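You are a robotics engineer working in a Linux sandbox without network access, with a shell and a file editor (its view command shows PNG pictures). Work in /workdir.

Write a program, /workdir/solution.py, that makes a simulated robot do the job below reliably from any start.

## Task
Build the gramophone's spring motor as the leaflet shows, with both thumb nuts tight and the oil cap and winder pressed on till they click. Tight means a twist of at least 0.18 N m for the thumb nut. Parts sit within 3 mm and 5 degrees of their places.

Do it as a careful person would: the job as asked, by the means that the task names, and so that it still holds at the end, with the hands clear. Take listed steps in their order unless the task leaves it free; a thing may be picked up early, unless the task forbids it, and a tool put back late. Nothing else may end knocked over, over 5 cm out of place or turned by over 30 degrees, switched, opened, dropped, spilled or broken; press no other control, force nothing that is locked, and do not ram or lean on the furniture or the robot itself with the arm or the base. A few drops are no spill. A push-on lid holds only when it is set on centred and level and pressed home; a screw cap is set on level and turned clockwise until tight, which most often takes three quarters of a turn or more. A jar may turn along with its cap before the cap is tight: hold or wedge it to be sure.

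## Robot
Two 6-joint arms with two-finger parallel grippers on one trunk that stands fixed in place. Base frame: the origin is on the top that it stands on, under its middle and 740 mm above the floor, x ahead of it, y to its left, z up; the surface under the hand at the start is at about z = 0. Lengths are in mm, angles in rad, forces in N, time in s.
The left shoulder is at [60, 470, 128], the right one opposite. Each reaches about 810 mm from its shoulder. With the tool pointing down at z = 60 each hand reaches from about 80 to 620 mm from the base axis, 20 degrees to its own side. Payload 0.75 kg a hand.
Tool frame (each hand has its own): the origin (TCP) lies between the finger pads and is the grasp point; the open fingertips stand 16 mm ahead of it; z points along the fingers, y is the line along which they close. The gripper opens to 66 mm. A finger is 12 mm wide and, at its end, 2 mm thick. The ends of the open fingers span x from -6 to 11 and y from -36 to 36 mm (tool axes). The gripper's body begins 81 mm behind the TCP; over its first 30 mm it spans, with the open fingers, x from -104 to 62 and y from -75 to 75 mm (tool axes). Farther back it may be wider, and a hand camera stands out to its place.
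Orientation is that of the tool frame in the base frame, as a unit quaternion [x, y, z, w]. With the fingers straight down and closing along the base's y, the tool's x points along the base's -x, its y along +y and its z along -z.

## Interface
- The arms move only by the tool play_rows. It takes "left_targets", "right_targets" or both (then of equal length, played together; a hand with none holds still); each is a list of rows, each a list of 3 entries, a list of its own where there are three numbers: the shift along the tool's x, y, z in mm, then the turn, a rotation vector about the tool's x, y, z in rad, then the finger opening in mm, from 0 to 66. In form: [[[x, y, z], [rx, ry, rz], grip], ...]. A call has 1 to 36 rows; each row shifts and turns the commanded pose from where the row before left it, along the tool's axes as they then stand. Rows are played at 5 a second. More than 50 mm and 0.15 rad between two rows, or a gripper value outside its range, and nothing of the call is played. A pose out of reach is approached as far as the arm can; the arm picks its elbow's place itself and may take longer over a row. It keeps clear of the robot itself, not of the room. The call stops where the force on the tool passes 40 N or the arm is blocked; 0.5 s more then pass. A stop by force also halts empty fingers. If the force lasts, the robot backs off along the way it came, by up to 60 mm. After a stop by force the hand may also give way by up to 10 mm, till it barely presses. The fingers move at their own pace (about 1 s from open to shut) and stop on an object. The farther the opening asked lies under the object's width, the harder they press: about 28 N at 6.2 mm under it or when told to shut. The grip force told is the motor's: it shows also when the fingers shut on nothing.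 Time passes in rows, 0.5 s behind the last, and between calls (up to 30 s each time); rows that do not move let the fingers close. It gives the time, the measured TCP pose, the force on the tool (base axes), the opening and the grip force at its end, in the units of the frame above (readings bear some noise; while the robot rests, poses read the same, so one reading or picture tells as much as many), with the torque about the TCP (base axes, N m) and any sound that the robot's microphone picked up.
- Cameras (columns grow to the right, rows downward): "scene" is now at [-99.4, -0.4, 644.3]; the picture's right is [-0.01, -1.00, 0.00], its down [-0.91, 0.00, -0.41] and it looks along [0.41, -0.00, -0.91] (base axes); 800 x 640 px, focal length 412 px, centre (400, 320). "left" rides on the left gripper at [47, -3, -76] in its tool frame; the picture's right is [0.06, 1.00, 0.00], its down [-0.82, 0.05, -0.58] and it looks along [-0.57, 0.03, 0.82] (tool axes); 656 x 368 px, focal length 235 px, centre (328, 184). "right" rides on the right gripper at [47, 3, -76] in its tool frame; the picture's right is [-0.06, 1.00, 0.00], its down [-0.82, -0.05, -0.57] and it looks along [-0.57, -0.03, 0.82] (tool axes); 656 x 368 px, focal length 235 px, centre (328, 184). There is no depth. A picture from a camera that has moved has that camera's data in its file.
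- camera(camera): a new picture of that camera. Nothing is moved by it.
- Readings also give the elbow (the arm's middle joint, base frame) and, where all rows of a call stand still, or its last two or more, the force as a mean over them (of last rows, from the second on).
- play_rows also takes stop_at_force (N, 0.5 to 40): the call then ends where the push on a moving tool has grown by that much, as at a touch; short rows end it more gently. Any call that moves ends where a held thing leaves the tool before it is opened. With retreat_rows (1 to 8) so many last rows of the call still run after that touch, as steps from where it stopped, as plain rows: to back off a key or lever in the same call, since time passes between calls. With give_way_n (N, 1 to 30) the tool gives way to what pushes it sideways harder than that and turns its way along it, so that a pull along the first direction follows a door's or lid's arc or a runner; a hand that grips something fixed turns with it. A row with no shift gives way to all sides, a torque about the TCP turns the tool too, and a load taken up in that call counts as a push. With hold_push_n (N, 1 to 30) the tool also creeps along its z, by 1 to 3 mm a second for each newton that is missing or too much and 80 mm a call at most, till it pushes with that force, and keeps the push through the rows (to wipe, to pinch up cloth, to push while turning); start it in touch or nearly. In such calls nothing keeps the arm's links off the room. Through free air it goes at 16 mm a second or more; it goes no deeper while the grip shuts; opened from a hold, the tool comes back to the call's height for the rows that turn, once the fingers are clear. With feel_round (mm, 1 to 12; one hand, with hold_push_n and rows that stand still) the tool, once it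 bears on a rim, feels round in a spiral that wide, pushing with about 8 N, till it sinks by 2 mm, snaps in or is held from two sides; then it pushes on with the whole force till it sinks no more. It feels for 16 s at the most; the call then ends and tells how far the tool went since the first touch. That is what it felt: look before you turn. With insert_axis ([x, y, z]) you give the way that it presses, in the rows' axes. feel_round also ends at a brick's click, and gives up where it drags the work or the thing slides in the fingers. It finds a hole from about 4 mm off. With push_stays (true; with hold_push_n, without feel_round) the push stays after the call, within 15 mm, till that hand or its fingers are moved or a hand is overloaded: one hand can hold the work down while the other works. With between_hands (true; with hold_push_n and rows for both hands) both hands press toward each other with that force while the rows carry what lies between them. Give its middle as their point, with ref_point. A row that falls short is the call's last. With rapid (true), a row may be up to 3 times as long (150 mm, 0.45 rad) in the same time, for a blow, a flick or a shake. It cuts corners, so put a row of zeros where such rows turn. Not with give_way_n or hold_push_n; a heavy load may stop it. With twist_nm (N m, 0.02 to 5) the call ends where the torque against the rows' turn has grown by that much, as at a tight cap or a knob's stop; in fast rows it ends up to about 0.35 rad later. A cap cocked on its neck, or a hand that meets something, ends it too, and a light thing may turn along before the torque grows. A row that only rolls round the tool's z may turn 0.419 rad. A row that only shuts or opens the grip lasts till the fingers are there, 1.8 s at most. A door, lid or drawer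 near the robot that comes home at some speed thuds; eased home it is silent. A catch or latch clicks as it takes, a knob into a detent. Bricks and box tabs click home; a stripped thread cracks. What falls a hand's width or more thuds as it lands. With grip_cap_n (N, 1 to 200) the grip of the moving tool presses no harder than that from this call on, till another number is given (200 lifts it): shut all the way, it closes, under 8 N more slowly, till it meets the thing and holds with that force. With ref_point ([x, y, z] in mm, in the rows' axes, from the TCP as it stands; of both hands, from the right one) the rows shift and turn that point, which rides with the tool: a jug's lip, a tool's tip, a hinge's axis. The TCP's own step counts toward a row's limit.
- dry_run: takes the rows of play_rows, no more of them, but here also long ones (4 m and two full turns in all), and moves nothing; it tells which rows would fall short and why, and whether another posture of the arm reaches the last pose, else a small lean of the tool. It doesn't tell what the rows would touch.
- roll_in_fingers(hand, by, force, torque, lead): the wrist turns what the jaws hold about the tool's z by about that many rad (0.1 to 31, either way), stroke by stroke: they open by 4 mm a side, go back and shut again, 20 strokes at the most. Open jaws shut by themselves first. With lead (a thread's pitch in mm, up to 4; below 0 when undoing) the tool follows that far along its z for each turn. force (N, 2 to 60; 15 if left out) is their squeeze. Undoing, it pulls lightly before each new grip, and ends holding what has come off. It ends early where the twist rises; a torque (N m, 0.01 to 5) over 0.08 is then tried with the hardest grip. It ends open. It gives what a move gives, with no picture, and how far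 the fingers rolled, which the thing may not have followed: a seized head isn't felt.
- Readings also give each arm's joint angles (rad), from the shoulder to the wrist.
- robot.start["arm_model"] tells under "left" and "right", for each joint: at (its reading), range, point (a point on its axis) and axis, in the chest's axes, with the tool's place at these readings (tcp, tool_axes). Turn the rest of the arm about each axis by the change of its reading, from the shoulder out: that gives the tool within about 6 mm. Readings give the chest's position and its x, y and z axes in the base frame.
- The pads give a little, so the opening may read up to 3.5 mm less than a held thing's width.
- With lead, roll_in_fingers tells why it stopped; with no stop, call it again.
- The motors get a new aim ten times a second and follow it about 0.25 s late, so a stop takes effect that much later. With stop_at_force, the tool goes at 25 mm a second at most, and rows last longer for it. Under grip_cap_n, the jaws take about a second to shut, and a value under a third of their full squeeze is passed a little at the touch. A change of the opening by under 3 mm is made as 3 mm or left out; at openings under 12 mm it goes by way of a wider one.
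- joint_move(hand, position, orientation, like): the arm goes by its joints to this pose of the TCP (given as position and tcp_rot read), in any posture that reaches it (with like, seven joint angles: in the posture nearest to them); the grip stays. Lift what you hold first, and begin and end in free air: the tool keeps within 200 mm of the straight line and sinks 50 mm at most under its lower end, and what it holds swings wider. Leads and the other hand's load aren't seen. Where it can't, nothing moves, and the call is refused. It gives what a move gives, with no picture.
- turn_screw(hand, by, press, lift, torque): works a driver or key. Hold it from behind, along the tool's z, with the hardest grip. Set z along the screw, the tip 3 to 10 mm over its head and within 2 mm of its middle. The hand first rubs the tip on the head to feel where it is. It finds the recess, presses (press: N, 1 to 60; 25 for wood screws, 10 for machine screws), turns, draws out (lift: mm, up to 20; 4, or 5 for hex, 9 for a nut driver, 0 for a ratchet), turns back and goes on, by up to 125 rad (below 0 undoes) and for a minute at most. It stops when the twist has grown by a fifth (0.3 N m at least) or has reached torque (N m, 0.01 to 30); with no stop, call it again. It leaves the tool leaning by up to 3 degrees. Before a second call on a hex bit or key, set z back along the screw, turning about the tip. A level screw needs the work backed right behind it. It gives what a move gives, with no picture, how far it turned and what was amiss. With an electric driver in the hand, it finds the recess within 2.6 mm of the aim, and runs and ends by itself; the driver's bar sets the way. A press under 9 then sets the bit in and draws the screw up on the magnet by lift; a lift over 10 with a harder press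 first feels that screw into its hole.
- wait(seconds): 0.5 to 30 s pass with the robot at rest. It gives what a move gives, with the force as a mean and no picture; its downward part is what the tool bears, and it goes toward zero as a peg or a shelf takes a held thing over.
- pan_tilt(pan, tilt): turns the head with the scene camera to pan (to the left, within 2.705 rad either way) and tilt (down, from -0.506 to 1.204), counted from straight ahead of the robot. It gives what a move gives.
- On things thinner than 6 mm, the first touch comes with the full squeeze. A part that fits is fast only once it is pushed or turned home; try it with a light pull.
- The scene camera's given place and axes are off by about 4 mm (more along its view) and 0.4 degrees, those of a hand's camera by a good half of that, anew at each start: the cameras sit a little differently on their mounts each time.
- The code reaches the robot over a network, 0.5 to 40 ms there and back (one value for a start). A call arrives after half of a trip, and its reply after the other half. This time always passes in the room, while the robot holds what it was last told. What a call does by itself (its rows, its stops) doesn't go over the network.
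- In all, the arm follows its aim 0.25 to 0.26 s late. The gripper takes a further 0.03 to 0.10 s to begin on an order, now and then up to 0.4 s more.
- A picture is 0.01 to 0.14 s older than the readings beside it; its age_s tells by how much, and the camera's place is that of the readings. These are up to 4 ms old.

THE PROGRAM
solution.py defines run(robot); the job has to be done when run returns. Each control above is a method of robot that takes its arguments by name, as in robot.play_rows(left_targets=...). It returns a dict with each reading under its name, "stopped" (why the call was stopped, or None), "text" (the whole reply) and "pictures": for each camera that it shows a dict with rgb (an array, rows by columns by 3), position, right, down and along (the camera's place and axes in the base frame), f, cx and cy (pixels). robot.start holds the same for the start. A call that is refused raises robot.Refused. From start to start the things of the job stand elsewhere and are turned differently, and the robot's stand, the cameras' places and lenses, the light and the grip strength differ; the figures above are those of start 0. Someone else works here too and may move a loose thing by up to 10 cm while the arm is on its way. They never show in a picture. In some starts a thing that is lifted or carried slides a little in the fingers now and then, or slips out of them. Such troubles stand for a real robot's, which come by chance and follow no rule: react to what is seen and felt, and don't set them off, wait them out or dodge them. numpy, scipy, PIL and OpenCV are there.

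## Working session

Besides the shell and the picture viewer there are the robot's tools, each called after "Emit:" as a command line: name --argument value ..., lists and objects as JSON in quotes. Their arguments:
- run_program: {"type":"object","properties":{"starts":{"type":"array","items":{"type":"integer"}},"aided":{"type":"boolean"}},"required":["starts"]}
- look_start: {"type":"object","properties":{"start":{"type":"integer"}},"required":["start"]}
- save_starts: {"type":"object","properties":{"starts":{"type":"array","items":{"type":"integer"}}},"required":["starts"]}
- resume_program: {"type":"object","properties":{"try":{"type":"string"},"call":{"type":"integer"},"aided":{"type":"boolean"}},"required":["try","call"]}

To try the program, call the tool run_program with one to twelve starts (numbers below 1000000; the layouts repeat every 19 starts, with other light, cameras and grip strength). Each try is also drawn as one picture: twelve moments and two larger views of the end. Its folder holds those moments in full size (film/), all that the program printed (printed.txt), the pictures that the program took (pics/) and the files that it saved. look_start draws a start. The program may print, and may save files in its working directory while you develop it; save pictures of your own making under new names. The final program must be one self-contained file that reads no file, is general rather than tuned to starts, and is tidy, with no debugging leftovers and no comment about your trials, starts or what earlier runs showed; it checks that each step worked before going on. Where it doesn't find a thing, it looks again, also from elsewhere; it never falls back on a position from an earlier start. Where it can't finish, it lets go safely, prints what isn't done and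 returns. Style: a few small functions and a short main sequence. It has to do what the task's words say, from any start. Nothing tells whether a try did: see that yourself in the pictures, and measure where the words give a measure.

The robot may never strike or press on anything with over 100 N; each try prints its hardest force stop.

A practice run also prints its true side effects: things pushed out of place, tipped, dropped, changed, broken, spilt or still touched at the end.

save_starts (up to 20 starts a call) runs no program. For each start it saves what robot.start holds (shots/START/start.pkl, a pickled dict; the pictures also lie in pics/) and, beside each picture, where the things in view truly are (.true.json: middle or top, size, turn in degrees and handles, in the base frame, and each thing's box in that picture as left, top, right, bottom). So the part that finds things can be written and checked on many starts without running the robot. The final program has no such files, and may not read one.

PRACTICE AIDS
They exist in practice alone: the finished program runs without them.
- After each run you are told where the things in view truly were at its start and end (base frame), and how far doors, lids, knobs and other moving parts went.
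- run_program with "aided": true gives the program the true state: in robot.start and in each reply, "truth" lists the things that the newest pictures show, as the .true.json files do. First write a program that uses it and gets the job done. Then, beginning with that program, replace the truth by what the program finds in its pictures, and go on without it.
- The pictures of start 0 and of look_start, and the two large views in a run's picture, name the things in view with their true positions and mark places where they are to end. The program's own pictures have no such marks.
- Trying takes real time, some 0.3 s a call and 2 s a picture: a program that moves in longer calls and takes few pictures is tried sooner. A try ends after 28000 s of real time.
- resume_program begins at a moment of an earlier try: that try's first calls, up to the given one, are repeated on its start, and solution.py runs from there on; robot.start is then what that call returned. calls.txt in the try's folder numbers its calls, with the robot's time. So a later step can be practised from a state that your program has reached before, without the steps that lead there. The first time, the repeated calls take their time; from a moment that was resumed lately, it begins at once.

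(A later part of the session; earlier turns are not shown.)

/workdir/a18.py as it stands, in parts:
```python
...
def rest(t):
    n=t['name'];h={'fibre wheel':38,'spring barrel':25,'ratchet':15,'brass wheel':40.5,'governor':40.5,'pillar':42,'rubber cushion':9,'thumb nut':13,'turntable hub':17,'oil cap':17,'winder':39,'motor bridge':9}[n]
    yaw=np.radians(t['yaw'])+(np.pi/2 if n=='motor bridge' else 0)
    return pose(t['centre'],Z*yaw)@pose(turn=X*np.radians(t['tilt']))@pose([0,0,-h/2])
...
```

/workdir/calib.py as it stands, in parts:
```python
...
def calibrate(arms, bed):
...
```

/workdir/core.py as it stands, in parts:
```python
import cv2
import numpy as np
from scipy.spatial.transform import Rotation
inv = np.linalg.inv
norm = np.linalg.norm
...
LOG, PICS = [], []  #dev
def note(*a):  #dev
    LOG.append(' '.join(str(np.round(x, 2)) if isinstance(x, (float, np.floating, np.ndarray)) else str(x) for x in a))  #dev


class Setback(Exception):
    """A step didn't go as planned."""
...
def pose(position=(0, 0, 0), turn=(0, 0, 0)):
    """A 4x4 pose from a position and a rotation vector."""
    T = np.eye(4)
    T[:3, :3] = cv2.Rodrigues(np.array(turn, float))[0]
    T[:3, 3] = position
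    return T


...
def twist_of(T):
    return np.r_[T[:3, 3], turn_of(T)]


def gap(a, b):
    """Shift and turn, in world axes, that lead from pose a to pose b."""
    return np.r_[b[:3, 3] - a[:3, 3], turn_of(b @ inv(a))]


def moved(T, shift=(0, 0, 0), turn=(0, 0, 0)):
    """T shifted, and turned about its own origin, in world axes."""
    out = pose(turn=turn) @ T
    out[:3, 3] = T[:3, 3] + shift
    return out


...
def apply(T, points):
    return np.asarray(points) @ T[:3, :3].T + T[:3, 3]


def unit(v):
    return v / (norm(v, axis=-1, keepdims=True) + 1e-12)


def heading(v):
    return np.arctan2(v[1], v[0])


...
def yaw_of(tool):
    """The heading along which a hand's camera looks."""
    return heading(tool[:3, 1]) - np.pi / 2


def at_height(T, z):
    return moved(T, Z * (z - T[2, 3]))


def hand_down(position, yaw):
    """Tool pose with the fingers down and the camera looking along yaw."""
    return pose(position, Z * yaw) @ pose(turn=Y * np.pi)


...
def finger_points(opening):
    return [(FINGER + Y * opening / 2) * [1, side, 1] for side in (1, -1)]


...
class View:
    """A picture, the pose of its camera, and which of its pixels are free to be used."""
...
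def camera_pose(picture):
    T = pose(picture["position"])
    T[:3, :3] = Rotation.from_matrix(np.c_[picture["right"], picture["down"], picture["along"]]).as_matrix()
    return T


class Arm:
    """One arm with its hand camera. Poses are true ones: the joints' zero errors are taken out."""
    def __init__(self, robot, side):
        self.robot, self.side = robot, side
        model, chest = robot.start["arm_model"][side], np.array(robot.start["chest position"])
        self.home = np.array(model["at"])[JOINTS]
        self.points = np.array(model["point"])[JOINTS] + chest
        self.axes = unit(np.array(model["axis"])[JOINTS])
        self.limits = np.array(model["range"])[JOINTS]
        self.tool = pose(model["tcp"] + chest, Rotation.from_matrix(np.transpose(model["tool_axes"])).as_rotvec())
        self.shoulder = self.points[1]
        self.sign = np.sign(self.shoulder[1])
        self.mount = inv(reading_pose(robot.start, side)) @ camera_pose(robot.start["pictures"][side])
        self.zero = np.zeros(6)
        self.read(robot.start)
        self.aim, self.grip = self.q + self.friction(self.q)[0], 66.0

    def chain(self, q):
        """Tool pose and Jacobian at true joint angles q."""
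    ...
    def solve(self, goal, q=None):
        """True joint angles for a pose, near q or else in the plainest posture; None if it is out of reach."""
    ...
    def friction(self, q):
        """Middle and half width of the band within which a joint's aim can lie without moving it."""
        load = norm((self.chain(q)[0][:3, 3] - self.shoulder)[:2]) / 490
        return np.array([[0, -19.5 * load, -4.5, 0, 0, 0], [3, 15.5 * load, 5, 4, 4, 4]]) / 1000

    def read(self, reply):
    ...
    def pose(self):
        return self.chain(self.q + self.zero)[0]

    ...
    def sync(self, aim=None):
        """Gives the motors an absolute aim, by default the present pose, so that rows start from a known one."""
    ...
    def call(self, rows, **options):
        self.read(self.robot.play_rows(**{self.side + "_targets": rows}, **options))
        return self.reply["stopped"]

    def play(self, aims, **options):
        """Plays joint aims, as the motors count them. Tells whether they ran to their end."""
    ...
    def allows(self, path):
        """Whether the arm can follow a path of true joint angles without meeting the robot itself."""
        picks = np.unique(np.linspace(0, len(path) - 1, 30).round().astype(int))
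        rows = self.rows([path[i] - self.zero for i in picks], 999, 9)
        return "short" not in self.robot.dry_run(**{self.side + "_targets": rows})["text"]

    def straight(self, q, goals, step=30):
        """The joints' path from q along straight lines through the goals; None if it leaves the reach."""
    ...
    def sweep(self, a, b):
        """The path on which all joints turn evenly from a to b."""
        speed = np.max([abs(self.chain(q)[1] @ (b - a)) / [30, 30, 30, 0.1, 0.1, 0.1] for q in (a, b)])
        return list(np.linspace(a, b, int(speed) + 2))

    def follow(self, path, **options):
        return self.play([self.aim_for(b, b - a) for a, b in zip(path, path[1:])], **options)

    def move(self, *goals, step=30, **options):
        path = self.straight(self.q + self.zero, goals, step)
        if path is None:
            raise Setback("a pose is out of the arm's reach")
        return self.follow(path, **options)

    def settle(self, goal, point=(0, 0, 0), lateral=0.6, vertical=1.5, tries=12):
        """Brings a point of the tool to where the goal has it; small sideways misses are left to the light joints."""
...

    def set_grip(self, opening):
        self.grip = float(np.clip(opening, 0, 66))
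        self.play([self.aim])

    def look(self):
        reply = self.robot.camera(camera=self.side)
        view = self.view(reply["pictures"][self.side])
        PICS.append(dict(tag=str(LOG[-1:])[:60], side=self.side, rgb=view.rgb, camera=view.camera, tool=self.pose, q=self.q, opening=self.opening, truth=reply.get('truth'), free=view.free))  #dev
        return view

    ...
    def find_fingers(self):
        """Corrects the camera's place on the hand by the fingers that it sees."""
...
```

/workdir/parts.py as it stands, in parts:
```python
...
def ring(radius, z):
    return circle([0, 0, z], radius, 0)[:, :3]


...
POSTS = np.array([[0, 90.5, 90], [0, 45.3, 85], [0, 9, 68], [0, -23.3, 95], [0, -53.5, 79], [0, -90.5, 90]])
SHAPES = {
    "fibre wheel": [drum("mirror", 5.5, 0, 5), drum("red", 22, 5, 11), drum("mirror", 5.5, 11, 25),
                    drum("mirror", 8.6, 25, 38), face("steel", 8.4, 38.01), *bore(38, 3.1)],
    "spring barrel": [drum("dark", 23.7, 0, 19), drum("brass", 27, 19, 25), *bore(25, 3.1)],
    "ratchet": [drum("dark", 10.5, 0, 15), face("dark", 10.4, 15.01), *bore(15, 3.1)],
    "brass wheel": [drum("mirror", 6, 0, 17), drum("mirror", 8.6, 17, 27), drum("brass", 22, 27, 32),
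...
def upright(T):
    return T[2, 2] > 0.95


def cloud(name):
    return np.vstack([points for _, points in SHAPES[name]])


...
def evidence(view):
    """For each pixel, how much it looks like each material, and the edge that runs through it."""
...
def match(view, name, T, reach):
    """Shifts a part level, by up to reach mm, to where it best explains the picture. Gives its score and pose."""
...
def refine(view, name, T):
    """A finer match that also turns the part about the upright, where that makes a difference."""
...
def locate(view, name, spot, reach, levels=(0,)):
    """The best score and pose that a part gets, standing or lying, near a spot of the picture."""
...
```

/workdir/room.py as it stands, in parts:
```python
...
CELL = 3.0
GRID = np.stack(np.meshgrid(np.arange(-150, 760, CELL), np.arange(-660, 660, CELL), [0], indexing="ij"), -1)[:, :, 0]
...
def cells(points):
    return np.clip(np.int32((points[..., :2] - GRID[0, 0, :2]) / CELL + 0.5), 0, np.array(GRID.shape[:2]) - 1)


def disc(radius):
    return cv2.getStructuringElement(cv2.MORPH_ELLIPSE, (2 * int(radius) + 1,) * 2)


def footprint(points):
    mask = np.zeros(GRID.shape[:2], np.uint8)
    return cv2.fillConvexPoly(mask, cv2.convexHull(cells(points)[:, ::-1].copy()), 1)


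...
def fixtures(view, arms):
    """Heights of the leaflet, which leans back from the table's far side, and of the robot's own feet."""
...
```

View /workdir/start0/pics/000_scene.png

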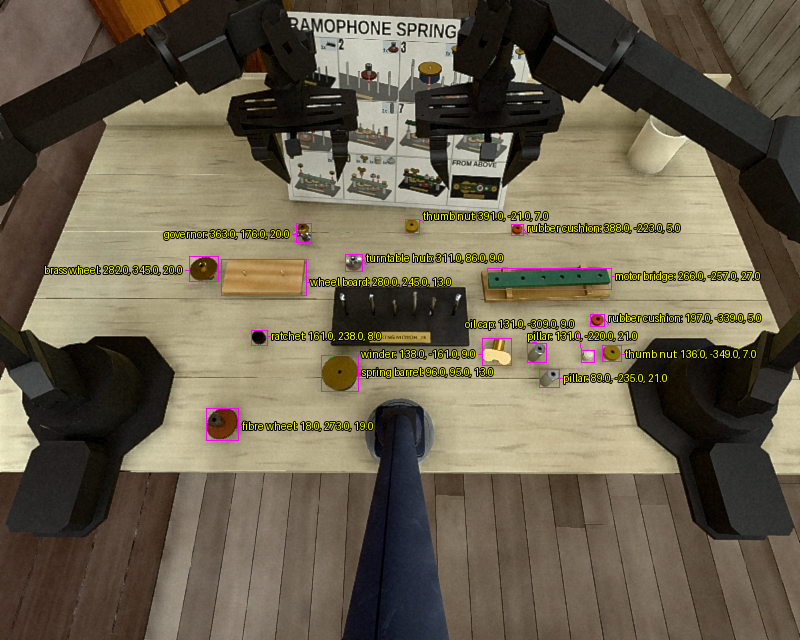

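```bash
cd /workdir; cat > a23.py <<'E'
import json,numpy as np
for s in range(19):
    T=json.load(open(f'shots/{s}/pics/000_scene.true.json'))['things']
    f=lambda n:' '.join(f"{t['centre'][0]:.0f},{t['centre'][1]:.0f}"+(f"@{t['yaw']:.0f}" if n in('motor bridge','winder') else '') for t in T if t['name']==n)
    print(s,'|'.join(n[:4]+' '+f(n) for n in('motor bridge','winder','thumb nut','oil cap','turntable hub')))
T=json.load(open(f'shots/0/pics/000_scene.true.json'))['things']
print([t for t in T if t['name'] in('winder','motor bridge','wheel board')]);print({t['name'] for t in T})
import pickle;S=pickle.load(open('shots/0/start.pkl','rb'));print([k for k in S])
E
python3 a23.py; tail -5 runs/010_start0/calls.txt; head -c 1500 runs/010_start0/printed.txt
```

```text
0 moto 266,-257@-87|wind 138,-161@-103|thum 136,-349 391,-21|oil  131,-309|turn 311,86
1 moto 286,-266@-90|wind 213,-183@73|thum 130,-279 305,-114|oil  74,-272|turn 204,147
2 moto 298,-146@-89|wind 36,159@-53|thum 68,-196 131,-237|oil  108,100|turn 326,87
3 moto 336,-248@-92|wind 168,-183@171|thum 315,-1 187,-303|oil  293,56|turn 147,350
4 moto 195,-251@-99|wind 34,-281@-142|thum 104,-234 80,-114|oil  341,36|turn 328,-53
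5 moto 337,-275@-76|wind 81,-285@20|thum 297,-78 3,-147|oil  274,143|turn 180,172
6 moto 283,-232@-90|wind 297,138@-70|thum 408,-224 198,-240|oil  125,-173|turn 162,339
7 moto 223,-321@-109|wind 351,-178@-10|thum -7,-263 78,-24|oil  167,239|turn 98,31
8 moto 269,-284@-89|wind 80,-58@-92|thum 170,-159 320,-122|oil  203,-239|turn 130,345
9 moto 334,-284@-93|wind 149,-316@-57|thum 292,58 98,-181|oil  166,-392|turn 41,-78
10 moto 256,-269@-94|wind 368,-94@80|thum 92,-331 332,60|oil  176,357|turn 63,203
11 moto 278,-251@-70|wind 170,-377@125|thum 174,-281 -5,-167|oil  105,74|turn 110,184
12 moto 287,-231@-92|wind 54,-247@123|thum 313,155 296,-63|oil  182,-140|turn 127,-161
13 moto 281,-365@-79|wind 44,-86@96|thum 177,-252 323,-179|oil  96,-41|turn 111,-205
14 moto 325,-280@-93|wind 334,-51@-48|thum 196,-397 245,-152|oil  125,-192|turn 142,-287
15 moto 295,-276@-90|wind 326,81@161|thum 103,-97 325,12|oil  19,-198|turn 373,-46
16 moto 254,-301@-98|wind 354,-267@74|thum 156,-321 43,-195|oil  319,72|turn 121,-199
17 moto 285,-265@-90|wind 95,-2@-11|thum 358,-42 9,-237|oil  308,47|turn 291,95
18 moto 305,-275@-85|wind 169,-176@-32|thum 76,-303 55,-255|oil  128,-298|turn 25,-122
[{'name': 'motor bridge', 'centre': [266.0, -257.0, 27.0], 'size': [210.0, 28.0, 9.0], 'yaw': -87.0, 'tilt': 0, 'foot_top_z': [22.0, 31.0], 'box': [487, 268, 611, 289]}, {'name': 'winder', 'centre': [138.0, -161.0, 9.0], 'size': [47.0, 19.0, 39.0], 'yaw': -103.0, 'tilt': 108, 'foot_top_z': [-7.0, 24.0], 'box': [482, 338, 511, 365]}, {'name': 'wheel board', 'centre': [280.0, 245.0, 13.0], 'size': [140.0, 70.0, 26.0], 'yaw': -90.0, 'tilt': 0, 'foot_top_z': [0.0, 26.0], 'box': [221, 259, 306, 295]}]
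{'governor', 'ratchet', 'oil cap', 'rubber cushion', 'turntable hub', 'winder', 'wheel board', 'fibre wheel', 'brass wheel', 'spring barrel', 'motor bridge', 'thumb nut', 'pillar'}
['stopped', 'text', 't', 'left_position', 'left_tcp_rot', 'left_contact_force', 'left_wrist_torque', 'left_opening', 'left_finger_force', 'left_joint angles', 'left_elbow', 'right_position', 'right_tcp_rot', 'right_contact_force', 'right_wrist_torque', 'right_opening', 'right_finger_force', 'right_joint angles', 'right_elbow', 'chest position', 'chest axes', 'head pan, tilt', 'pictures', 'arm_model']
174 201.0 s camera
175 201.9 s play_rows
176 203.4 s play_rows
177 203.4 s camera
178 205.8 s play_rows
bed [200.5  -2.2   0.    0.    0.   -0.6] [np.float64(0.99), np.float64(0.99), np.float64(0.99), np.float64(0.97), np.float64(0.99), np.float64(0.86), np.float64(0.88), np.float64(0.94), np.float64(0.99), np.float64(0.99), np.float64(0.96), np.float64(0.99), np.float64(0.96), np.float64(0.97)] [array([-0.1, -0.4,  0.3,  2.4, -1.7,  0.9]), array([-0.3,  0.2,  0.1, -1.1,  1.5, -0.2])] [ 0.5 -0.3 -0.6 -0.3 -0.3 -0.4] [-0.2 -0.6 -0.7 -0.8 -0.   0.1]
fibre wheel left grasp err [ 0.5  0.7 -1.1] 0 open 15.9 F 27.5
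  near [ 0.4 -0.2  5. ] 4 force [  3.7 -13.9   0.5]
  down [ 0.2  1.  -7.4] [-1.1  5.2 -0.6]
  seat [ 0.   0.5 -0.3] [ 0.6 -0.5  2.1] None
spring barrel left grasp err [-0.4  0.1  0.2] 0 open 52.9 F 27.2
  near [-0.3  0.2  3. ] 3 force [ 0.3 -0.1 -1.4]
  down [  0.    1.6 -12.6] [-1.8  3.3 -1.9]
  seat [ 0.5  0.8 -0.5] [ 0.4 -1.4  5. ] None
ratchet left grasp err [-0.6  0.4 -0.6] 0 open 20.6 F 28.2
  near [0.3 0.  3. ] 0 force [ 0.  -1.3  2.1]
  down [ 0.2  0.3 -1.2] [-2.6  4.2 12.5]
  feel [  0.1   2.7 -43. ] [ 1.  -3.5  7.2] None t: 107.5
left_position: [206.6, 48.8, 61.3]
left_tcp_rot: [0.719, 0.694, 0.028, -0.007]
left_contact_force: [1.0, -3.5, 7.2]
left_mean force: [1.24, -3.03, 4.41]
left_wrist_torque: [0.01, 0.02, 0.0]
left_opening: 20.6
left_finger_force: 28.4
left_joint angles: [1.257, 0.422, 0.0, 1.546, -0.047, 1.211, -0.333]
left_elbow: [115.2, 301.2, 376.9]
right_position: [302.0, -325.6, 190.1]
right_tcp_rot: [-0.385, 0.923, 0.009
  sync [  0.1   2.7 -43.1]
 
```

```bash
cd /workdir; cat > job.py <<'E'
from room import *
from calib import *

# ---------------------------------------------------------------- planning moves

Thing = namedtuple("Thing", "name pose score")
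Step = namedtuple("Step", "name post seat")
STEPS = [Step("fibre wheel", 3, 18), Step("spring barrel", 1, 18), Step("ratchet", 1, 43), Step("brass wheel", 2, 18),
         Step("governor", 4, 18), Step("pillar", 0, 18), Step("pillar", 5, 18), Step("motor bridge", 3, 60),
         Step("rubber cushion", 0, 69), Step("rubber cushion", 5, 69), Step("thumb nut", 0, 78), Step("thumb nut", 5, 78),
         Step("winder", 1, 69), Step("turntable hub", 3, 69), Step("oil cap", 4, 69)]

# Where a standing part is taken from above, and a lying one from its side: height on the part, and width there.
TOP_GRIPS = {"fibre wheel": (30, 17), "spring barrel": (19, 54), "ratchet": (7, 21), "brass wheel": (28, 44),
             "governor": (35, 17), "pillar": (32, 18), "motor bridge": (5, 28), "rubber cushion": (6, 20),
             "thumb nut": (6.5, 26), "turntable hub": (6, 30), "oil cap": (10, 16), "winder": (26, 4)}
SIDE_GRIPS = {"winder": (8, 18), "governor": (7, 13.4), "brass wheel": (10, 12)}
PAD = np.array([3.5, 0, 12])
PRESSED = ("winder", "oil cap")
TRAVEL_HEIGHT = 160
REACH = 555


def grip_of(name, T):
    return (TOP_GRIPS if upright(T) else SIDE_GRIPS)[name]


def opening_for(name, T):
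    return min(66, grip_of(name, T)[1] + 22)


def hand_points(opening):
    """Points on the outside of the gripper, in the tool frame."""
    fingers = [[x, side * (opening / 2 + y), 16 - back] for back in range(0, 90, 6) for side in (1, -1)
               for x in np.linspace(-1 - 0.37 * back, 9 + 0.2 * back, 3) for y in (0, 2.5 + 0.45 * back)]
    body = [[x, y, z] for x in np.linspace(-104, 62, 12) for y in np.linspace(-75, 75, 11) for z in (-73, -115)]
    return np.vstack([fingers, body, ring(50, -160), ring(50, -240)])


def skin(name):
    """Points all over the outside of a part."""
    points = cloud(name)
    return np.vstack([points * [s, 1, 1] for s in np.linspace(0, 1, 12 if name == "motor bridge" else 2)])


def clearance(maps, points):
    """By how many of the growing margins the points stay clear of everything."""
    at = tuple(cells(points).T)
    return sum(bool((points[:, 2] > heights[at]).all()) for heights in maps)


def within_reach(arm, tool):
    return norm((apply(tool, -200 * Z) - arm.shoulder)[:2]) < REACH


def grasps(name, T):
    """Tool poses that take a part at pose T, each with the tool's lean."""
    point = apply(T, Z * grip_of(name, T)[0])
    if not upright(T):
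        slope = max(np.arcsin(T[2, 2]), 0)
        options = [(heading(T[:3, 2]) + yaw, slope + lean) for yaw in (0, -0.15, 0.15) for lean in (0, 0.2, 0.4, -0.25)]
    else:
        yaws = heading(T[:3, 0]) + np.arange(0, 6.2, np.pi if name in ("winder", "motor bridge") else np.pi / 12)
        options = [(yaw, lean) for yaw in yaws for lean in (0, 0.25, -0.25, 0.5, -0.5)]
    pad = PAD * [0.4, 1, 1] if name == "thumb nut" else PAD
    for yaw, lean in options:
        yield hand_down(point, yaw) @ pose(turn=-Y * lean) @ pose(-pad), lean


class Bench:
    """The robot's two arms and what is known of the table before them."""

    def __init__(self, robot):
        self.robot = robot
        self.arms = [Arm(robot, side) for side in ("left", "right")]
        self.fixed = np.zeros(GRID.shape[:2], np.float32)
        self.bed, self.mounted, self.loose = None, [], []

    def other(self, arm):
        return self.arms[arm is self.arms[0]]

    def obstacles(self, without=None, points=np.zeros((0, 3))):
        """Maps of the height of everything on the table, grown by ever wider margins."""
        things = self.mounted + [thing for thing in self.loose if thing is not without]
        solids = [apply(thing.pose, piece) for thing in things for _, piece in SHAPES[thing.name]]
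        if self.bed is not None:
            solids += [apply(self.bed, cloud("motor bed"))] + [apply(self.bed, ring(3, 0) + post) for post in POSTS]
        heights = np.zeros_like(self.fixed)
        for solid in sorted(solids, key=lambda s: s[:, 2].max()):
            cv2.fillConvexPoly(heights, outline_on_grid(solid), float(solid[:, 2].max()))
        np.maximum.at(heights, tuple(cells(points).T), points[:, 2])
        heights = np.maximum(heights, self.fixed)
        return [cv2.dilate(heights - 5 * (heights == 0), disc(radius)) for radius in (1, 2, 3, 5)]

    def route(self, arm, goals, maps):
        """A path through free air to the first goal and straight on through the others; None if there is none."""
        last = arm.solve(goals[-1])
        tail = None if last is None else arm.straight(last, goals[-2::-1] if len(goals) > 1 else [])
        if tail is None:
            return None
        start, points = arm.q + arm.zero, hand_points(arm.opening)
        if arm.held:
            points = np.vstack([points, apply(arm.hold, skin(arm.held))])
        halfway = (start + tail[-1]) / 2
        hubs = [arm.solve(hand_down([230, arm.sign * y, z], 0)) for y, z in ((200, 190), (230, 250), (330, 230))]
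        detours = [[halfway - [0, lift, 0, 0, 0, 0]] for lift in (0, 0.08)] + [[np.r_[q[:5], halfway[5]]] for q in hubs]
        for detour in detours:
            stations = [start, *detour, tail[-1]]
            path = [start] + [q for a, b in zip(stations, stations[1:]) for q in arm.sweep(a, b)[1:]]
            clear = all(clearance(maps[-1:], apply(arm.chain(q)[0], points) - 8 * Z) for q in path[2:-2])
            if clear and arm.allows(path + tail[-2::-1]):
                return path
        return None

    def approach(self, arm, tool):
        """The pose at travelling height from which the tool comes down to a pose."""
        high = at_height(tool, max(tool[2, 3], TRAVEL_HEIGHT))
        outward = (apply(high, -200 * Z) - arm.shoulder) * [1, 1, 0]
        return moved(high, -unit(outward) * max(0, norm(outward) - 540))

    def go(self, arm, *goals, maps=None):
        """Travels to the first goal if the arm can also go on from there through the others."""
        high = self.approach(arm, goals[0])
        path = self.route(arm, [high, *goals], maps or self.obstacles())
        if path is None:
            return False
        if not arm.follow(path):
            raise Setback("the arm was stopped on its way")
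        arm.sync(arm.aim)
        arm.move(goals[0])
        return True

    def rise(self, arm, back=0):
        clear = moved(arm.pose, -arm.pose[:3, 2] * back) if not arm.held else moved(arm.pose, Z * back)
        arm.move(clear, step=15)
        arm.move(self.approach(arm, clear))

    def park(self, arm):
        goal = hand_down([270, arm.sign * 440, 190], 0)
        if norm(gap(arm.pose, goal)[:3]) > 25 and not self.go(arm, goal):
            raise Setback("no way to the arm's resting place")

    def survey(self):
        for arm in self.arms:
            self.park(arm)
        import a18  #dev
        truth = self.robot.camera(camera="scene")["truth"]  #dev
        self.loose = [Thing(t["name"], a18.rest(t), 1) for t in truth if t["name"] in SHAPES]  #dev
        self.loose = [t for t in self.loose if abs(t.pose[0, 3] - 200) > 6 or abs(t.pose[1, 3] - self.bed[1, 3]) > 100]  #dev
        self.truth = truth  #dev

    def seat(self, step, yaw, z):
        """The pose of a step's part on its post, with its underside at height z."""
        return self.bed @ pose([0, 0 if step.name == "motor bridge" else POSTS[step.post, 1], z], Z * yaw)

    def arms_for(self, step):
        return [arm for arm in self.arms if within_reach(arm, hand_down(self.seat(step, 0, 0)[:3, 3], 0))]


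# ---------------------------------------------------------------- taking and setting down

def ranked_grasps(bench, thing, arms, takers, maps):
    """The grasps that clear everything, the best first: roomy, upright, and by an arm that can finish the step."""
    points = hand_points(opening_for(thing.name, thing.pose))
    ranked = []
    for tool, lean in grasps(thing.name, thing.pose):
        room = clearance(maps, np.vstack([apply(tool, points - Z * back) for back in (0, 35, 70)]))
        for arm in arms if room else ():
            q = arm.solve(tool) if within_reach(arm, tool) else None
            if q is not None:
                detour = (arm in takers) != upright(thing.pose) or (lean != 0 and upright(thing.pose))
                cost = [9, 4, 1.5, 0.5, 0][room] + 2 * detour + 2 * abs(lean) + 0.3 * abs(q[5]) + abs(q[3])
                ranked.append((cost, arm, tool))
    return [(arm, tool) for _, arm, tool in sorted(ranked, key=lambda option: option[0])]


def sight(arm, thing, reach):
    """The thing's pose as the hand's camera sees it now."""
    view = arm.look()
    score, T = refine(view, thing.name, match(view, thing.name, thing.pose, reach)[1])
    note('sight', thing.name, score, gap(thing.pose, T) * [1, 1, 1, 57, 57, 57])  #dev
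    if score < 0.25:
        raise Setback(f"the {thing.name} isn't where it was seen")
    return thing._replace(pose=T)


def following(tool, old, new):
    """The tool's pose moved along with the thing that it is to take."""
    if old.name in ("winder", "motor bridge") or not upright(old.pose):
        return new.pose @ inv(old.pose) @ tool
    return moved(tool, gap(old.pose, new.pose)[:3])


def feel_table(arm, tool):
    """How much higher than reckoned the table lies under the fingertips."""
    def lowest(T):
        return apply(T, np.vstack(finger_points(arm.opening)))[:, 2].min()
    arm.move(moved(tool, -Z * (lowest(tool) + 7)), step=4)
    note('table at', lowest(arm.pose), arm.force)  #dev
    return lowest(arm.pose)


def close_on(arm, thing, tool):
    """From a little way off: homes in on the thing, shuts the fingers and checks the width that they hold."""
    for back in (30, 0):
        seen = sight(arm, thing, 25 if back else 8)
        tool, thing = following(tool, thing, seen), seen
        arm.move(tool @ pose(-Z * back), step=15)
    if apply(tool, PAD)[2] < 14:
        lift = Z * feel_table(arm, tool)
        tool, thing = moved(tool, lift), thing._replace(pose=moved(thing.pose, lift))
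    for _ in range(4):
        arm.settle(tool, PAD, lateral=1.0, vertical=1.2)
        seen = sight(arm, thing, 6)
        tool, thing = following(tool, thing, seen), seen
        if norm(gap(arm.pose, tool)[:2]) < 2:
            break
    height, width = grip_of(thing.name, thing.pose)
    hold = inv(arm.pose) @ thing.pose
    arm.set_grip(0)
    note('closed', thing.name, arm.side, arm.opening, width, hold[:3, 3])  #dev
    if not width - 3.5 < arm.opening < width + 1.5:
        arm.set_grip(opening_for(thing.name, thing.pose))
        raise Setback(f"the fingers didn't get the {thing.name}")
    arm.held, arm.hold, arm.width = thing.name, squared(hold, height, thing), arm.opening


def squared(hold, height, thing):
    """A part's pose in the hand once the fingers have centred it and set its axis square to them."""
    axis, point = unit(hold[:3, 2] * [1, 0, 1]), apply(hold, Z * height) * [1, 0, 1]
    across = np.cross(Y, axis) if upright(thing.pose) else Y
    across = across * np.sign(across @ hold[:3, 0] or 1)
    T = pose(point - axis * height)
    T[:3, :3] = np.c_[across, np.cross(axis, across), axis]
    return T


def take(bench, thing, arms, takers, others=np.zeros((0, 3))):
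    """Takes a thing with the best of the arms. Gives that arm."""
    maps, everything = bench.obstacles(thing, others), bench.obstacles(None, others)
    for arm, tool in ranked_grasps(bench, thing, arms, takers, maps)[:40]:
        arm.grip = opening_for(thing.name, thing.pose)
        if bench.go(arm, tool @ pose(-Z * 70), tool, maps=everything):
            note('take', thing.name, arm.side, thing.pose[:3, 3], np.degrees(yaw_of(tool)), np.degrees(np.arccos(-tool[2, 2])))  #dev
            close_on(arm, thing, tool)
            bench.loose = [other for other in bench.loose if other is not thing]
            return arm
    raise Setback(f"neither hand can get at the {thing.name}")


def check_hold(arm):
    if abs(arm.opening - arm.width) > 2.5:
        name, arm.held = arm.held, None
        raise Setback(f"the {name} slipped out of the fingers")


def let_go(bench, arm):
    arm.held = None
    arm.set_grip(arm.opening + 16)
    bench.rise(arm, 30)


def hand_over(bench, giver, takers):
    """Turns a part that was taken lying upright, and has the other hand take it from above."""
    taker, name = bench.other(giver), giver.held
    bench.park(taker)
    place = np.array([230, taker.sign * 110, 220])
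    tool = hand_down(place, heading(place - giver.shoulder))
    axis = (tool @ giver.hold)[:3, 2]
    tool = moved(tool, turn=unit(np.cross(axis, Z)) * np.arccos(axis[2]))
    if not bench.go(giver, tool):
        raise Setback("the hands can't meet")
    giver.settle(tool, lateral=5, vertical=5)
    check_hold(giver)
    fingers = np.vstack([hand_points(giver.opening) + shift for shift in (0, 2 * X, 3 * Z)])
    take(bench, Thing(name, giver.pose @ giver.hold, 1), [taker], takers, apply(giver.pose, fingers))
    giver.held = None
    giver.set_grip(giver.opening + 20)
    giver.move(giver.pose @ pose(-Z * 90), step=15)
    bench.park(giver)
    check_hold(taker)
    return taker


def set_aside(bench, arm, takers):
    """Stands the held part on a free spot of the table, where one of the takers can get it straight from above."""
    maps, name = bench.obstacles(), arm.held
    free = cv2.distanceTransform(np.uint8(maps[0] < 0), cv2.DIST_L2, 5) * CELL
    spots = GRID[::5, ::5].reshape(-1, 3)
    spots = spots[(spots[:, 0] > 100) & (spots[:, 0] < 350) & (abs(spots[:, 1]) < 300)]
    spots = [s for s in spots if any(within_reach(taker, hand_down(s, 0)) for taker in takers)]
    cost = [norm(s - bench.bed[:3, 3]) / 15 + abs(s[1]) / 15 - min(free[tuple(cells(s))], 45) for s in spots]
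    points = hand_points(min(66, arm.opening + 16))
    for spot in [spots[i] for i in np.argsort(cost)]:
        for turn in (0, 0.5, -0.5, 1, -1, 1.57, -1.57, 2.3, -2.3):
            now = arm.hold
            T = pose(spot, Z * (heading(spot - arm.shoulder) + turn - yaw_of(inv(now))))
            tool = T @ inv(now)
            if not within_reach(arm, tool) or clearance(maps, apply(T, skin(name))) < 4 or clearance(maps, apply(tool, points)) < 3:
                continue
            thing = Thing(name, T, 1)
            later = ranked_grasps(bench, thing, takers, takers, maps)
            if later and later[0][1][2, 2] < -0.99 and bench.go(arm, moved(tool, Z * 25), tool):
                note('set aside', name, spot, turn)  #dev
                check_hold(arm)
                arm.settle(moved(tool, Z * 12), lateral=4, vertical=4)
                arm.move(moved(tool, -Z * 5), step=4)
                note('   down', (arm.pose @ arm.hold)[:3, 3], arm.force)  #dev
                arm.sync()
                let_go(bench, arm)
                bench.loose.append(thing)
                return
    raise Setback(f"there is no room to set the {name} down")


# ---------------------------------------------------------------- mounting

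def still(arm, count=2):
    return [[[0, 0, 0], [0, 0, 0], arm.grip]] * count


def mount(bench, arm, step):
    """Threads the held part onto its post and seats it."""
    top, bridge = POSTS[step.post, 2], step.name == "motor bridge"
    yaw = min([np.pi / 2] if bridge else [np.pi / 2, -np.pi / 2],
              key=lambda yaw: arm.sign * (bench.seat(step, yaw, 0) @ inv(arm.hold))[0, 1] * -1)
    hole = X * POSTS[step.post, 1] * bridge

    def tool_at(z):
        return bench.seat(step, yaw, z) @ inv(arm.hold)

    def height():
        return apply(arm.pose @ arm.hold, hole)[2]

    def where(tag):  #dev
        note(tag, step.name, gap(bench.seat(step, yaw, top), arm.pose @ arm.hold) * [1, 1, 1, 57, 57, 57], 'z', height(), 'F', arm.force, arm.opening, arm.reply['stopped'], {k: v for k, v in arm.reply.items() if not k.startswith(('left', 'right', 'chest', 'head', 'truth', 'text', 'pict', 'stopped'))})  #dev

    if not bench.go(arm, tool_at(top + 14), tool_at(step.seat)):
        raise Setback("no way to the post")
    check_hold(arm)
    view = arm.look()
    s, T = match(view, step.name, arm.pose @ arm.hold, 8)  #dev
    note('in hand', s, (inv(arm.pose) @ T - arm.hold)[:3, 3])  #dev
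    arm.move(tool_at(top + 4), step=5)
    arm.settle(tool_at(top + 4), apply(arm.hold, hole))
    where('near')  #dev
    arm.sink(height() - top + 9)
    where('sunk')  #dev
    if height() > top - 4:
        arm.call(still(arm), hold_push_n=4, feel_round=5)
        where('felt'); note(arm.reply['text'].split('head pan')[1][:400])  #dev
        arm.sync()
    if step.name == "thumb nut":
        arm.look()  #dev
        for n in range(3):
            arm.read(bench.robot.roll_in_fingers(hand=arm.side, by=20, force=15, torque=0.25, lead=1.0))
            where('rolled'); note(arm.reply['text'].split('head pan')[1][:600])  #dev
            arm.look()  #dev
        arm.sync()
    else:
        arm.move(tool_at(step.seat - 3), step=8)
        where('seated')  #dev
        if step.name in PRESSED:
            arm.look()  #dev
            for push in (12, 22, 30):
                arm.call(still(arm, 12), hold_push_n=push)
                where('pressed'); note(arm.reply['text'].split('head pan')[1][:400])  #dev
                if 'click' in arm.reply['text']:
                    break
        arm.sync()
    let_go(bench, arm)
    arm.look()  #dev
    bench.mounted.append(Thing(step.name, bench.seat(step, yaw, step.seat), 1))


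def carry_out(bench, step):
    takers = bench.arms_for(step)
    for _ in range(4):
        try:
            bench.survey()
            thing = max([t for t in bench.loose if t.name == step.name], key=lambda t: t.pose[1, 3] * POSTS[step.post, 1])
            arm = take(bench, thing, bench.arms, takers)
            bench.rise(arm, 40)
            check_hold(arm)
            if not upright(thing.pose):
                arm = hand_over(bench, arm, takers)
            if arm in takers and arm.hold[2, 2] < -0.99:
                return mount(bench, arm, step)
            set_aside(bench, arm, takers)
        except Setback as trouble:
            note('SETBACK', trouble); print('SETBACK', step, trouble)  #dev
            for arm in bench.arms:
                if arm.held:
                    raise
                bench.rise(arm, 30)
    raise Setback(f"the {step.name} couldn't be mounted")
E
python3 - <<'E'
import re
s=open('/workdir/core.py').read()
s=s.replace("import cv2\nimport numpy","from collections import namedtuple\n\nimport cv2\nimport numpy")
s=s.replace("""        self.zero = np.zeros(6)
        self.read(robot.start)""","""        self.zero = np.zeros(6)
        self.held, self.hold, self.width = None, None, None
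        self.read(robot.start)""")
s=s.replace("""    def set_grip(self, opening):""","""    def sink(self, depth):
        \"\"\"Lowers the tool by the shoulder alone, so that the other joints stay as they have settled.\"\"\"
        lever = -self.chain(self.q + self.zero)[1][2, 1]
        aim = self.aim.copy()
        aim[1] = self.q[1] + self.friction(self.q)[:, 1].sum()
        self.play([aim + np.eye(6)[1] * d / lever for d in np.linspace(0, depth, int(depth / 4) + 2)[1:]])

    def set_grip(self, opening):""")
open('/workdir/core.py','w').write(s)
s=open('/workdir/room.py').read()
s=s.replace("""def footprint(points):
    mask = np.zeros(GRID.shape[:2], np.uint8)
    return cv2.fillConvexPoly(mask, cv2.convexHull(cells(points)[:, ::-1].copy()), 1)""","""def outline_on_grid(points):
    return cv2.convexHull(cells(points)[:, ::-1].copy())


def footprint(points):
    return cv2.fillConvexPoly(np.zeros(GRID.shape[:2], np.uint8), outline_on_grid(points), 1)""")
open('/workdir/room.py','w').write(s)
E
cat > solution.py <<'E'
import sys,pickle,time,traceback; sys.path.insert(0,'/workdir')
from job import *
np.set_printoptions(precision=1, suppress=True, linewidth=200)
def run(robot):
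    b=Bench(robot)
    try:
        for a in b.arms:
            a.sync();b.park(a);a.find_fingers()
        p=robot.camera(camera='scene')['pictures']['scene'];v=View(p,camera_pose(p));v.maps=evidence(v)
        sc,bed=locate(v,'motor bed',np.array([200.,0,9]),200);b.fixed=fixtures(v,b.arms)
        for a in b.arms: a.move(hand_down([300,a.sign*330,200],-a.sign*.8))
        c=calibrate(b.arms,bed);b.bed=c.bed;note('bed',twist_of(c.bed)*[1,1,1,57,57,57],[round(float(s[2]),2) for s in c.sights])
        for step in STEPS:
            note('=====',step);carry_out(b,step)
    except Exception: print(traceback.format_exc()[-700:])
    finally:
        pickle.dump(dict(pics=PICS),open('log.pkl','wb'));open('log.txt','w').write('\n'.join(LOG))
E
python3 -c "import solution"
```

```text
(no output)
```

Emit:
run_program --starts '[0,8]' --aided true

```text
start 0: the program ran to its end; ended at 230 s after 249 calls; force stops 1, the hardest at 44 N; side effects: none; picture: runs/013_start0/film.png
truly, at the start (base frame, mm): fibre wheel middle [18.0, 273.0, 19.0], turned 120.0 degrees; spring barrel middle [96.0, 95.0, 13.0], turned -15.0 degrees; brass wheel middle [282.0, 345.0, 20.0], turned -173.0 degrees; ratchet middle [161.0, 238.0, 8.0], turned -18.0 degrees; governor middle [363.0, 176.0, 20.0], turned 136.0 degrees; motor bridge middle [266.0, -257.0, 27.0], turned -87.0 degrees; pillar middle [89.0, -235.0, 21.0], turned -4.0 degrees; rubber cushion middle [197.0, -339.0, 5.0], turned -19.0 degrees; pillar middle [131.0, -220.0, 21.0], turned -170.0 degrees; rubber cushion middle [388.0, -223.0, 5.0], turned -20.0 degrees; turntable hub middle [311.0, 86.0, 9.0], turned -33.0 degrees; thumb nut middle [136.0, -349.0, 7.0], turned -10.0 degrees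; thumb nut middle [391.0, -21.0, 7.0], turned 88.0 degrees; oil cap middle [131.0, -309.0, 9.0], turned -166.0 degrees; winder middle [138.0, -161.0, 9.0], turned -103.0 degrees; wheel board middle [280.0, 245.0, 13.0], turned -90.0 degrees
truly, at the end (base frame, mm): fibre wheel middle [200.0, -23.0, 37.0], turned 135.0 degrees; spring barrel middle [200.0, 45.0, 31.0], turned -45.0 degrees; brass wheel middle [200.0, 9.0, 38.0], turned 120.0 degrees; ratchet middle [200.0, 45.0, 51.0], turned -46.0 degrees; governor middle [311.0, 125.0, 9.0], turned -102.0 degrees; motor bridge middle [266.0, -257.0, 27.0], turned -87.0 degrees; pillar middle [89.0, -235.0, 21.0], turned -4.0 degrees; rubber cushion middle [197.0, -339.0, 5.0], turned -19.0 degrees; pillar middle [131.0, -220.0, 21.0], turned -170.0 degrees; rubber cushion middle [388.0, -223.0, 5.0], turned -20.0 degrees; turntable hub middle [311.0, 86.0, 9.0], turned -33.0 degrees; thumb nut middle [136.0, -349.0, 7.0], turned -10.0 degrees; thumb nut middle [391.0, -21.0, 7.0], turned 88.0 degrees; oil cap middle [131.0, -309.0, 9.0], turned -166.0 degrees; winder middle [138.0, -161.0, 9.0], turned -103.0 degrees; bridge rest middle [266.0, -257.0, 11.0], turned -87.0 degrees
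SETBACK Step(name='governor', post=4, seat=18) the governor isn't where it was seen
SETBACK Step(name='governor', post=4, seat=18) neither hand can get at the governor
SETBACK Step(name='governor', post=4, seat=18) neither hand can get at the governor
SETBACK Step(name='governor', post=4, seat=18) neither hand can get at the governor
Traceback (most recent call last):
  File "solution.py", line 14, in run
    note('=====',step);carry_out(b,step)
                       ~~~~~~~~~^^^^^^^^
  File "/workdir/job.py", line 396, in carry_out
    raise Setback(f"the {step.name} couldn't be mounted")
core.Setback: the governor couldn't be mounted

start 8: the program ran to its end; ended at 271 s after 261 calls; force stops 1, the hardest at 45 N; side effects: none; picture: runs/013_start8/film.png
truly, at the start (base frame, mm): fibre wheel middle [329.0, 70.0, 19.0], turned -62.0 degrees; spring barrel middle [177.0, 212.0, 13.0], turned 92.0 degrees; brass wheel middle [45.0, 204.0, 20.0], turned 115.0 degrees; ratchet middle [67.0, 182.0, 8.0], turned 171.0 degrees; governor middle [345.0, 279.0, 20.0], turned -115.0 degrees; motor bridge middle [269.0, -284.0, 27.0], turned -89.0 degrees; pillar middle [318.0, -60.0, 21.0], turned -74.0 degrees; rubber cushion middle [105.0, -197.0, 5.0], turned 116.0 degrees; pillar middle [359.0, -313.0, 21.0], turned 66.0 degrees; rubber cushion middle [55.0, 69.0, 5.0], turned -37.0 degrees; turntable hub middle [130.0, 345.0, 9.0], turned -131.0 degrees; thumb nut middle [170.0, -159.0, 7.0], turned 128.0 degrees; thumb nut middle [320.0, -122.0, 7.0], turned 64.0 degrees; oil cap middle [203.0, -239.0, 9.0], turned -3.0 degrees; winder middle [80.0, -58.0, 9.0], turned -92.0 degrees; leaflet middle [502.0, 17.0, 133.0], turned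 -83.0 degrees
truly, at the end (base frame, mm): fibre wheel middle [200.0, -23.0, 37.0], turned -89.0 degrees; spring barrel middle [200.0, 45.0, 31.0], turned 75.0 degrees; brass wheel middle [38.0, 214.0, 15.0], turned 88.0 degrees; ratchet middle [200.0, 45.0, 51.0], turned 135.0 degrees; governor middle [345.0, 279.0, 20.0], turned -115.0 degrees; motor bridge middle [269.0, -284.0, 27.0], turned -89.0 degrees; pillar middle [318.0, -60.0, 21.0], turned -74.0 degrees; rubber cushion middle [105.0, -197.0, 5.0], turned 116.0 degrees; pillar middle [359.0, -313.0, 21.0], turned 66.0 degrees; rubber cushion middle [55.0, 69.0, 5.0], turned -37.0 degrees; turntable hub middle [130.0, 345.0, 9.0], turned -131.0 degrees; thumb nut middle [170.0, -159.0, 7.0], turned 128.0 degrees; thumb nut middle [320.0, -122.0, 7.0], turned 64.0 degrees; oil cap middle [203.0, -239.0, 9.0], turned -3.0 degrees; winder middle [80.0, -58.0, 9.0], turned -92.0 degrees; bridge rest middle [269.0, -284.0, 11.0], turned -89.0 degrees
SETBACK Step(name='ratchet', post=1, seat=43) the ratchet isn't where it was seen
SETBACK Step(name='brass wheel', post=2, seat=18) the brass wheel isn't where it was seen
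SETBACK Step(name='brass wheel', post=2, seat=18) the brass wheel isn't where it was seen
SETBACK Step(name='brass wheel', post=2, seat=18) the brass wheel isn't where it was seen
SETBACK Step(name='brass wheel', post=2, seat=18) the brass wheel isn't where it was seen
Traceback (most recent call last):
  File "solution.py", line 14, in run
    note('=====',step);carry_out(b,step)
                       ~~~~~~~~~^^^^^^^^
  File "/workdir/job.py", line 396, in carry_out
    raise Setback(f"the {step.name} couldn't be mounted")
core.Setback: the brass wheel couldn't be mounted
```

```bash
cd /workdir; sed -i "s/str(np.round(x, 2)) if/str(np.round(x, 2 if np.ndim(x) == 0 else 1)) if/" core.py; cut -c1-190 runs/013_start0/log.txt; echo; echo; cut -c1-190 runs/013_start8/log.txt | tail -42
```

```text
bed [200.7  -2.7   0.    0.    0.   -0.7] [0.99, 0.99, 0.99, 0.98, 0.99, 0.86, 0.87, 0.95, 0.99, 0.99, 0.96, 1.0, 0.97, 0.97]
===== Step(name='fibre wheel', post=3, seat=18)
take fibre wheel left [ 18. 273.   0.] -105.0 0.0
sight fibre wheel 0.71 [ 5.  -0.3 -0.   0.   0.   0. ]
sight fibre wheel 0.51 [-0.5  0.7  0.   0.   0.   0. ]
sight fibre wheel 0.43 [-0.2 -0.4  0.   0.   0.   0. ]
closed fibre wheel left 15.8 17 [ 3.2  0.  42. ]
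in hand 0.35 [ 0.2 -1.1 -0. ]
near fibre wheel [0.2 0.5 4.  0.1 0.  0.1] z 98.98 F [ 0.5 -4.  -1.9] 15.8 None {'t': 81.1}
sunk fibre wheel [ 0.4  0.7 -9.8  1.3  0.3  0.2] z 85.25 F [0.1 0.2 0.9] 15.8 None {'t': 82.5}
seated fibre wheel [  0.7   0.3 -76.8  -0.1  -0.2  -0.2] z 18.21 F [ 1.2 -2.5 12.8] 15.8 None {'t': 84.8}
===== Step(name='spring barrel', post=1, seat=18)
take spring barrel left [96.  95.   0.5] -60.0 0.0
sight spring barrel 0.72 [ 2.6 -0.1 -0.   0.   0.  -0. ]
sight spring barrel 0.63 [-0.2  0.   0.   0.   0.  -0. ]
sight spring barrel 0.55 [-0.8 -0.2  0.   0.   0.  -0. ]
closed spring barrel left 52.8 54 [ 3.6 -1.4 31.3]
in hand 0.46 [-0.6  0.8 -0. ]
near spring barrel [-0.3 -0.3  2.5 -0.1 -0.1  0.2] z 87.53 F [ 2.  -4.7 -0.3] 52.8 None {'t': 115.9}
sunk spring barrel [  0.2   1.1 -10.6   1.4   0.2  -0. ] z 74.45 F [-0.9  3.2 -0.2] 52.8 None {'t': 117.0}
seated spring barrel [  0.2   1.1 -67.4   0.5   0.2   0.1] z 17.6 F [-0.6  0.6 12.6] 52.8 None {'t': 119.2}
===== Step(name='ratchet', post=1, seat=43)
take ratchet left [161.  238.    0.5] -63.0 0.0
sight ratchet 0.75 [ 3.5 -1.8 -0.   0.   0.  -0. ]
sight ratchet 0.61 [-0.1  0.1  0.   0.   0.  -0. ]
stopped left stopped in row 3 (left hand): the force on the tool passed its limit at 44 N (the readings are from after the stop); the commanded pose is now the measured one
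table at -0.13 [ 0.3  0.7 -0.4]
sight ratchet 0.5 [ 0.1 -0.1  0.   0.   0.  -0. ]
closed ratchet left 20.1 21 [ 3.8  0.3 18.5]
in hand 0.48 [-0.7  0.3 -0. ]
near ratchet [-0.3  0.2  2.9  0.3 -0.   0. ] z 87.93 F [-0.3 -0.6  1.7] 20.1 None {'t': 148.7, 'stops so far': '1, the hardest at 44 N'}
sunk ratchet [ 0.2  1.2 -9.6  1.4  0.5  0.1] z 75.38 F [-0.2 -1.8  2.4] 20.1 None {'t': 149.8, 'stops so far': '1, the hardest at 44 N'}
seated ratchet [  0.2   0.4 -42.   -0.   -0.1   0. ] z 43.0 F [-0.3  1.6 14.8] 20.1 None {'t': 151.3, 'stops so far': '1, the hardest at 44 N'}
===== Step(name='brass wheel', post=2, seat=18)
take brass wheel left [282.  345.   -0.2] -23.0 0.0
sight brass wheel 0.75 [ 3.4 -3.5 -0.   0.   0.   0. ]
sight brass wheel 0.65 [0.2 0.2 0.  0.  0.  0. ]
sight brass wheel 0.5 [ 0.2 -0.5  0.   0.   0.   0. ]
closed brass wheel left 44.2 44 [ 3.9 -0.6 40.9]
in hand 0.5 [-1.1 -0.  -0. ]
near brass wheel [ 0.5 -0.3  3.3 -0.1 -0.3 -0.2] z 71.27 F [ 0.6 -4.4  0.2] 44.2 None {'t': 180.5, 'stops so far': '1, the hardest at 44 N'}
sunk brass wheel [  0.4   0.8 -10.1   1.2   0.1  -0.2] z 57.93 F [-0.6  1.3 -0.4] 44.2 None {'t': 181.8, 'stops so far': '1, the hardest at 44 N'}
seated brass wheel [  0.4   0.3 -51.5   0.1  -0.1  -0.1] z 16.46 F [-0.4 -1.   9.6] 44.2 None {'t': 183.5, 'stops so far': '1, the hardest at 44 N'}
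===== Step(name='governor', post=4, seat=18)
take governor left [363.  176.   -0.2] -74.0 0.0
sight governor 0.77 [ 4.1 -2.6 -0.   0.   0.   0. ]
sight governor 0.05 [ -1.2   7.2   0.    0.    0.  -14.2]
SETBACK the governor isn't where it was seen
SETBACK neither hand can get at the governor
SETBACK neither hand can get at the governor
SETBACK neither hand can get at the governor


take spring barrel left [177.  212.    0.5] -73.0 0.0
sight spring barrel 0.76 [ 7.8  3.  -0.   0.   0.   0. ]
sight spring barrel 0.61 [0.7 0.2 0.  0.  0.  0. ]
sight spring barrel 0.46 [-0.6 -0.6  0.   0.   0.   0. ]
closed spring barrel left 52.5 54 [ 3.8 -1.3 31.7]
in hand 0.38 [-0.7  0.2 -0. ]
near spring barrel [0.2 0.5 2.6 0.3 0.1 0. ] z 87.62 F [ 0.7 -4.7 -3.7] 52.5 None {'t': 126.7}
sunk spring barrel [0.2 1.4 0.1 0.9 0.2 0. ] z 85.07 F [-3.2  6.7 11.3] 52.5 None {'t': 127.8}
felt spring barrel [ -0.3   0.7 -43.4   1.2  -0.2   0.5] z 41.6 F [ 2.7 -4.4  2.4] 52.5 None {'t': 142.1, 'the left tool went since the first touch': [-1.2, -1.1, -43.4]}
, tilt: [-0.033, 1.157]
seated spring barrel [  0.   -0.2 -67.2  -0.1  -0.    0.1] z 17.81 F [ 1.6 -1.1 11.4] 52.5 None {'t': 144.2}
===== Step(name='ratchet', post=1, seat=43)
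take ratchet left [ 67.  182.    0.5] -54.0 0.0
sight ratchet 0.37 [-10.   22.2  -0.    0.    0.    0. ]
sight ratchet 0.33 [ 4.7 -6.5  0.   0.   0.   0. ]
stopped left stopped in row 3 (left hand): the force on the tool passed its limit at 45 N (the readings are from after the stop); the commanded pose is now the measured one
table at 1.02 [ 0.2 -1.2  1.2]
sight ratchet 0.12 [ 6.2 -1.6  0.   0.   0.   0. ]
SETBACK the ratchet isn't where it was seen
take ratchet left [ 67.  182.    0.5] -54.0 0.0
sight ratchet 0.7 [ 8.8  3.1 -0.   0.   0.   0. ]
sight ratchet 0.66 [0.4 0.2 0.  0.  0.  0. ]
table at 0.98 [ 0.   6.7 36.8]
sight ratchet 0.69 [0.  0.1 0.  0.  0.  0. ]
closed ratchet left 19.9 21 [ 4.4  0.4 18.2]
in hand 0.53 [ 0.2  0.3 -0. ]
near ratchet [-0.1 -0.1  2.6  0.1  0.1  0. ] z 87.56 F [ 0.4 -3.5 -0.3] 19.9 None {'t': 200.1, 'stops so far': '1, the hardest at 45 N'}
sunk ratchet [-0.6  1.  -9.6  1.3  0.3 -0.1] z 75.39 F [-0.6  1.7  0.5] 19.9 None {'t': 201.2, 'stops so far': '1, the hardest at 45 N'}
seated ratchet [ -0.2   0.2 -39.5   0.1  -0.1   0.1] z 45.48 F [-1.3  3.  15.2] 19.9 None {'t': 202.7, 'stops so far': '1, the hardest at 45 N'}
===== Step(name='brass wheel', post=2, seat=18)
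take brass wheel left [ 20.3 214.6   5.2] -10.59 14.68
sight brass wheel 0.16 [10.8 -1.4  0.  -0.  -0.   5.7]
SETBACK the brass wheel isn't where it was seen
take brass wheel left [ 20.3 214.6   5.2] -10.59 14.68
sight brass wheel 0.13 [13.7 -7.6  0.  -0.  -0.   5.7]
SETBACK the brass wheel isn't where it was seen
take brass wheel left [ 20.3 214.6   5.2] -10.59 14.68
sight brass wheel 0.13 [13.4 -5.   0.  -0.   0.  10. ]
SETBACK the brass wheel isn't where it was seen
take brass wheel left [ 20.3 214.6   5.2] -10.59 14.68
sight brass wheel 0.14 [12.1 -0.1  0.   0.   0.  -8.6]
SETBACK the brass wheel isn't where it was seen
```

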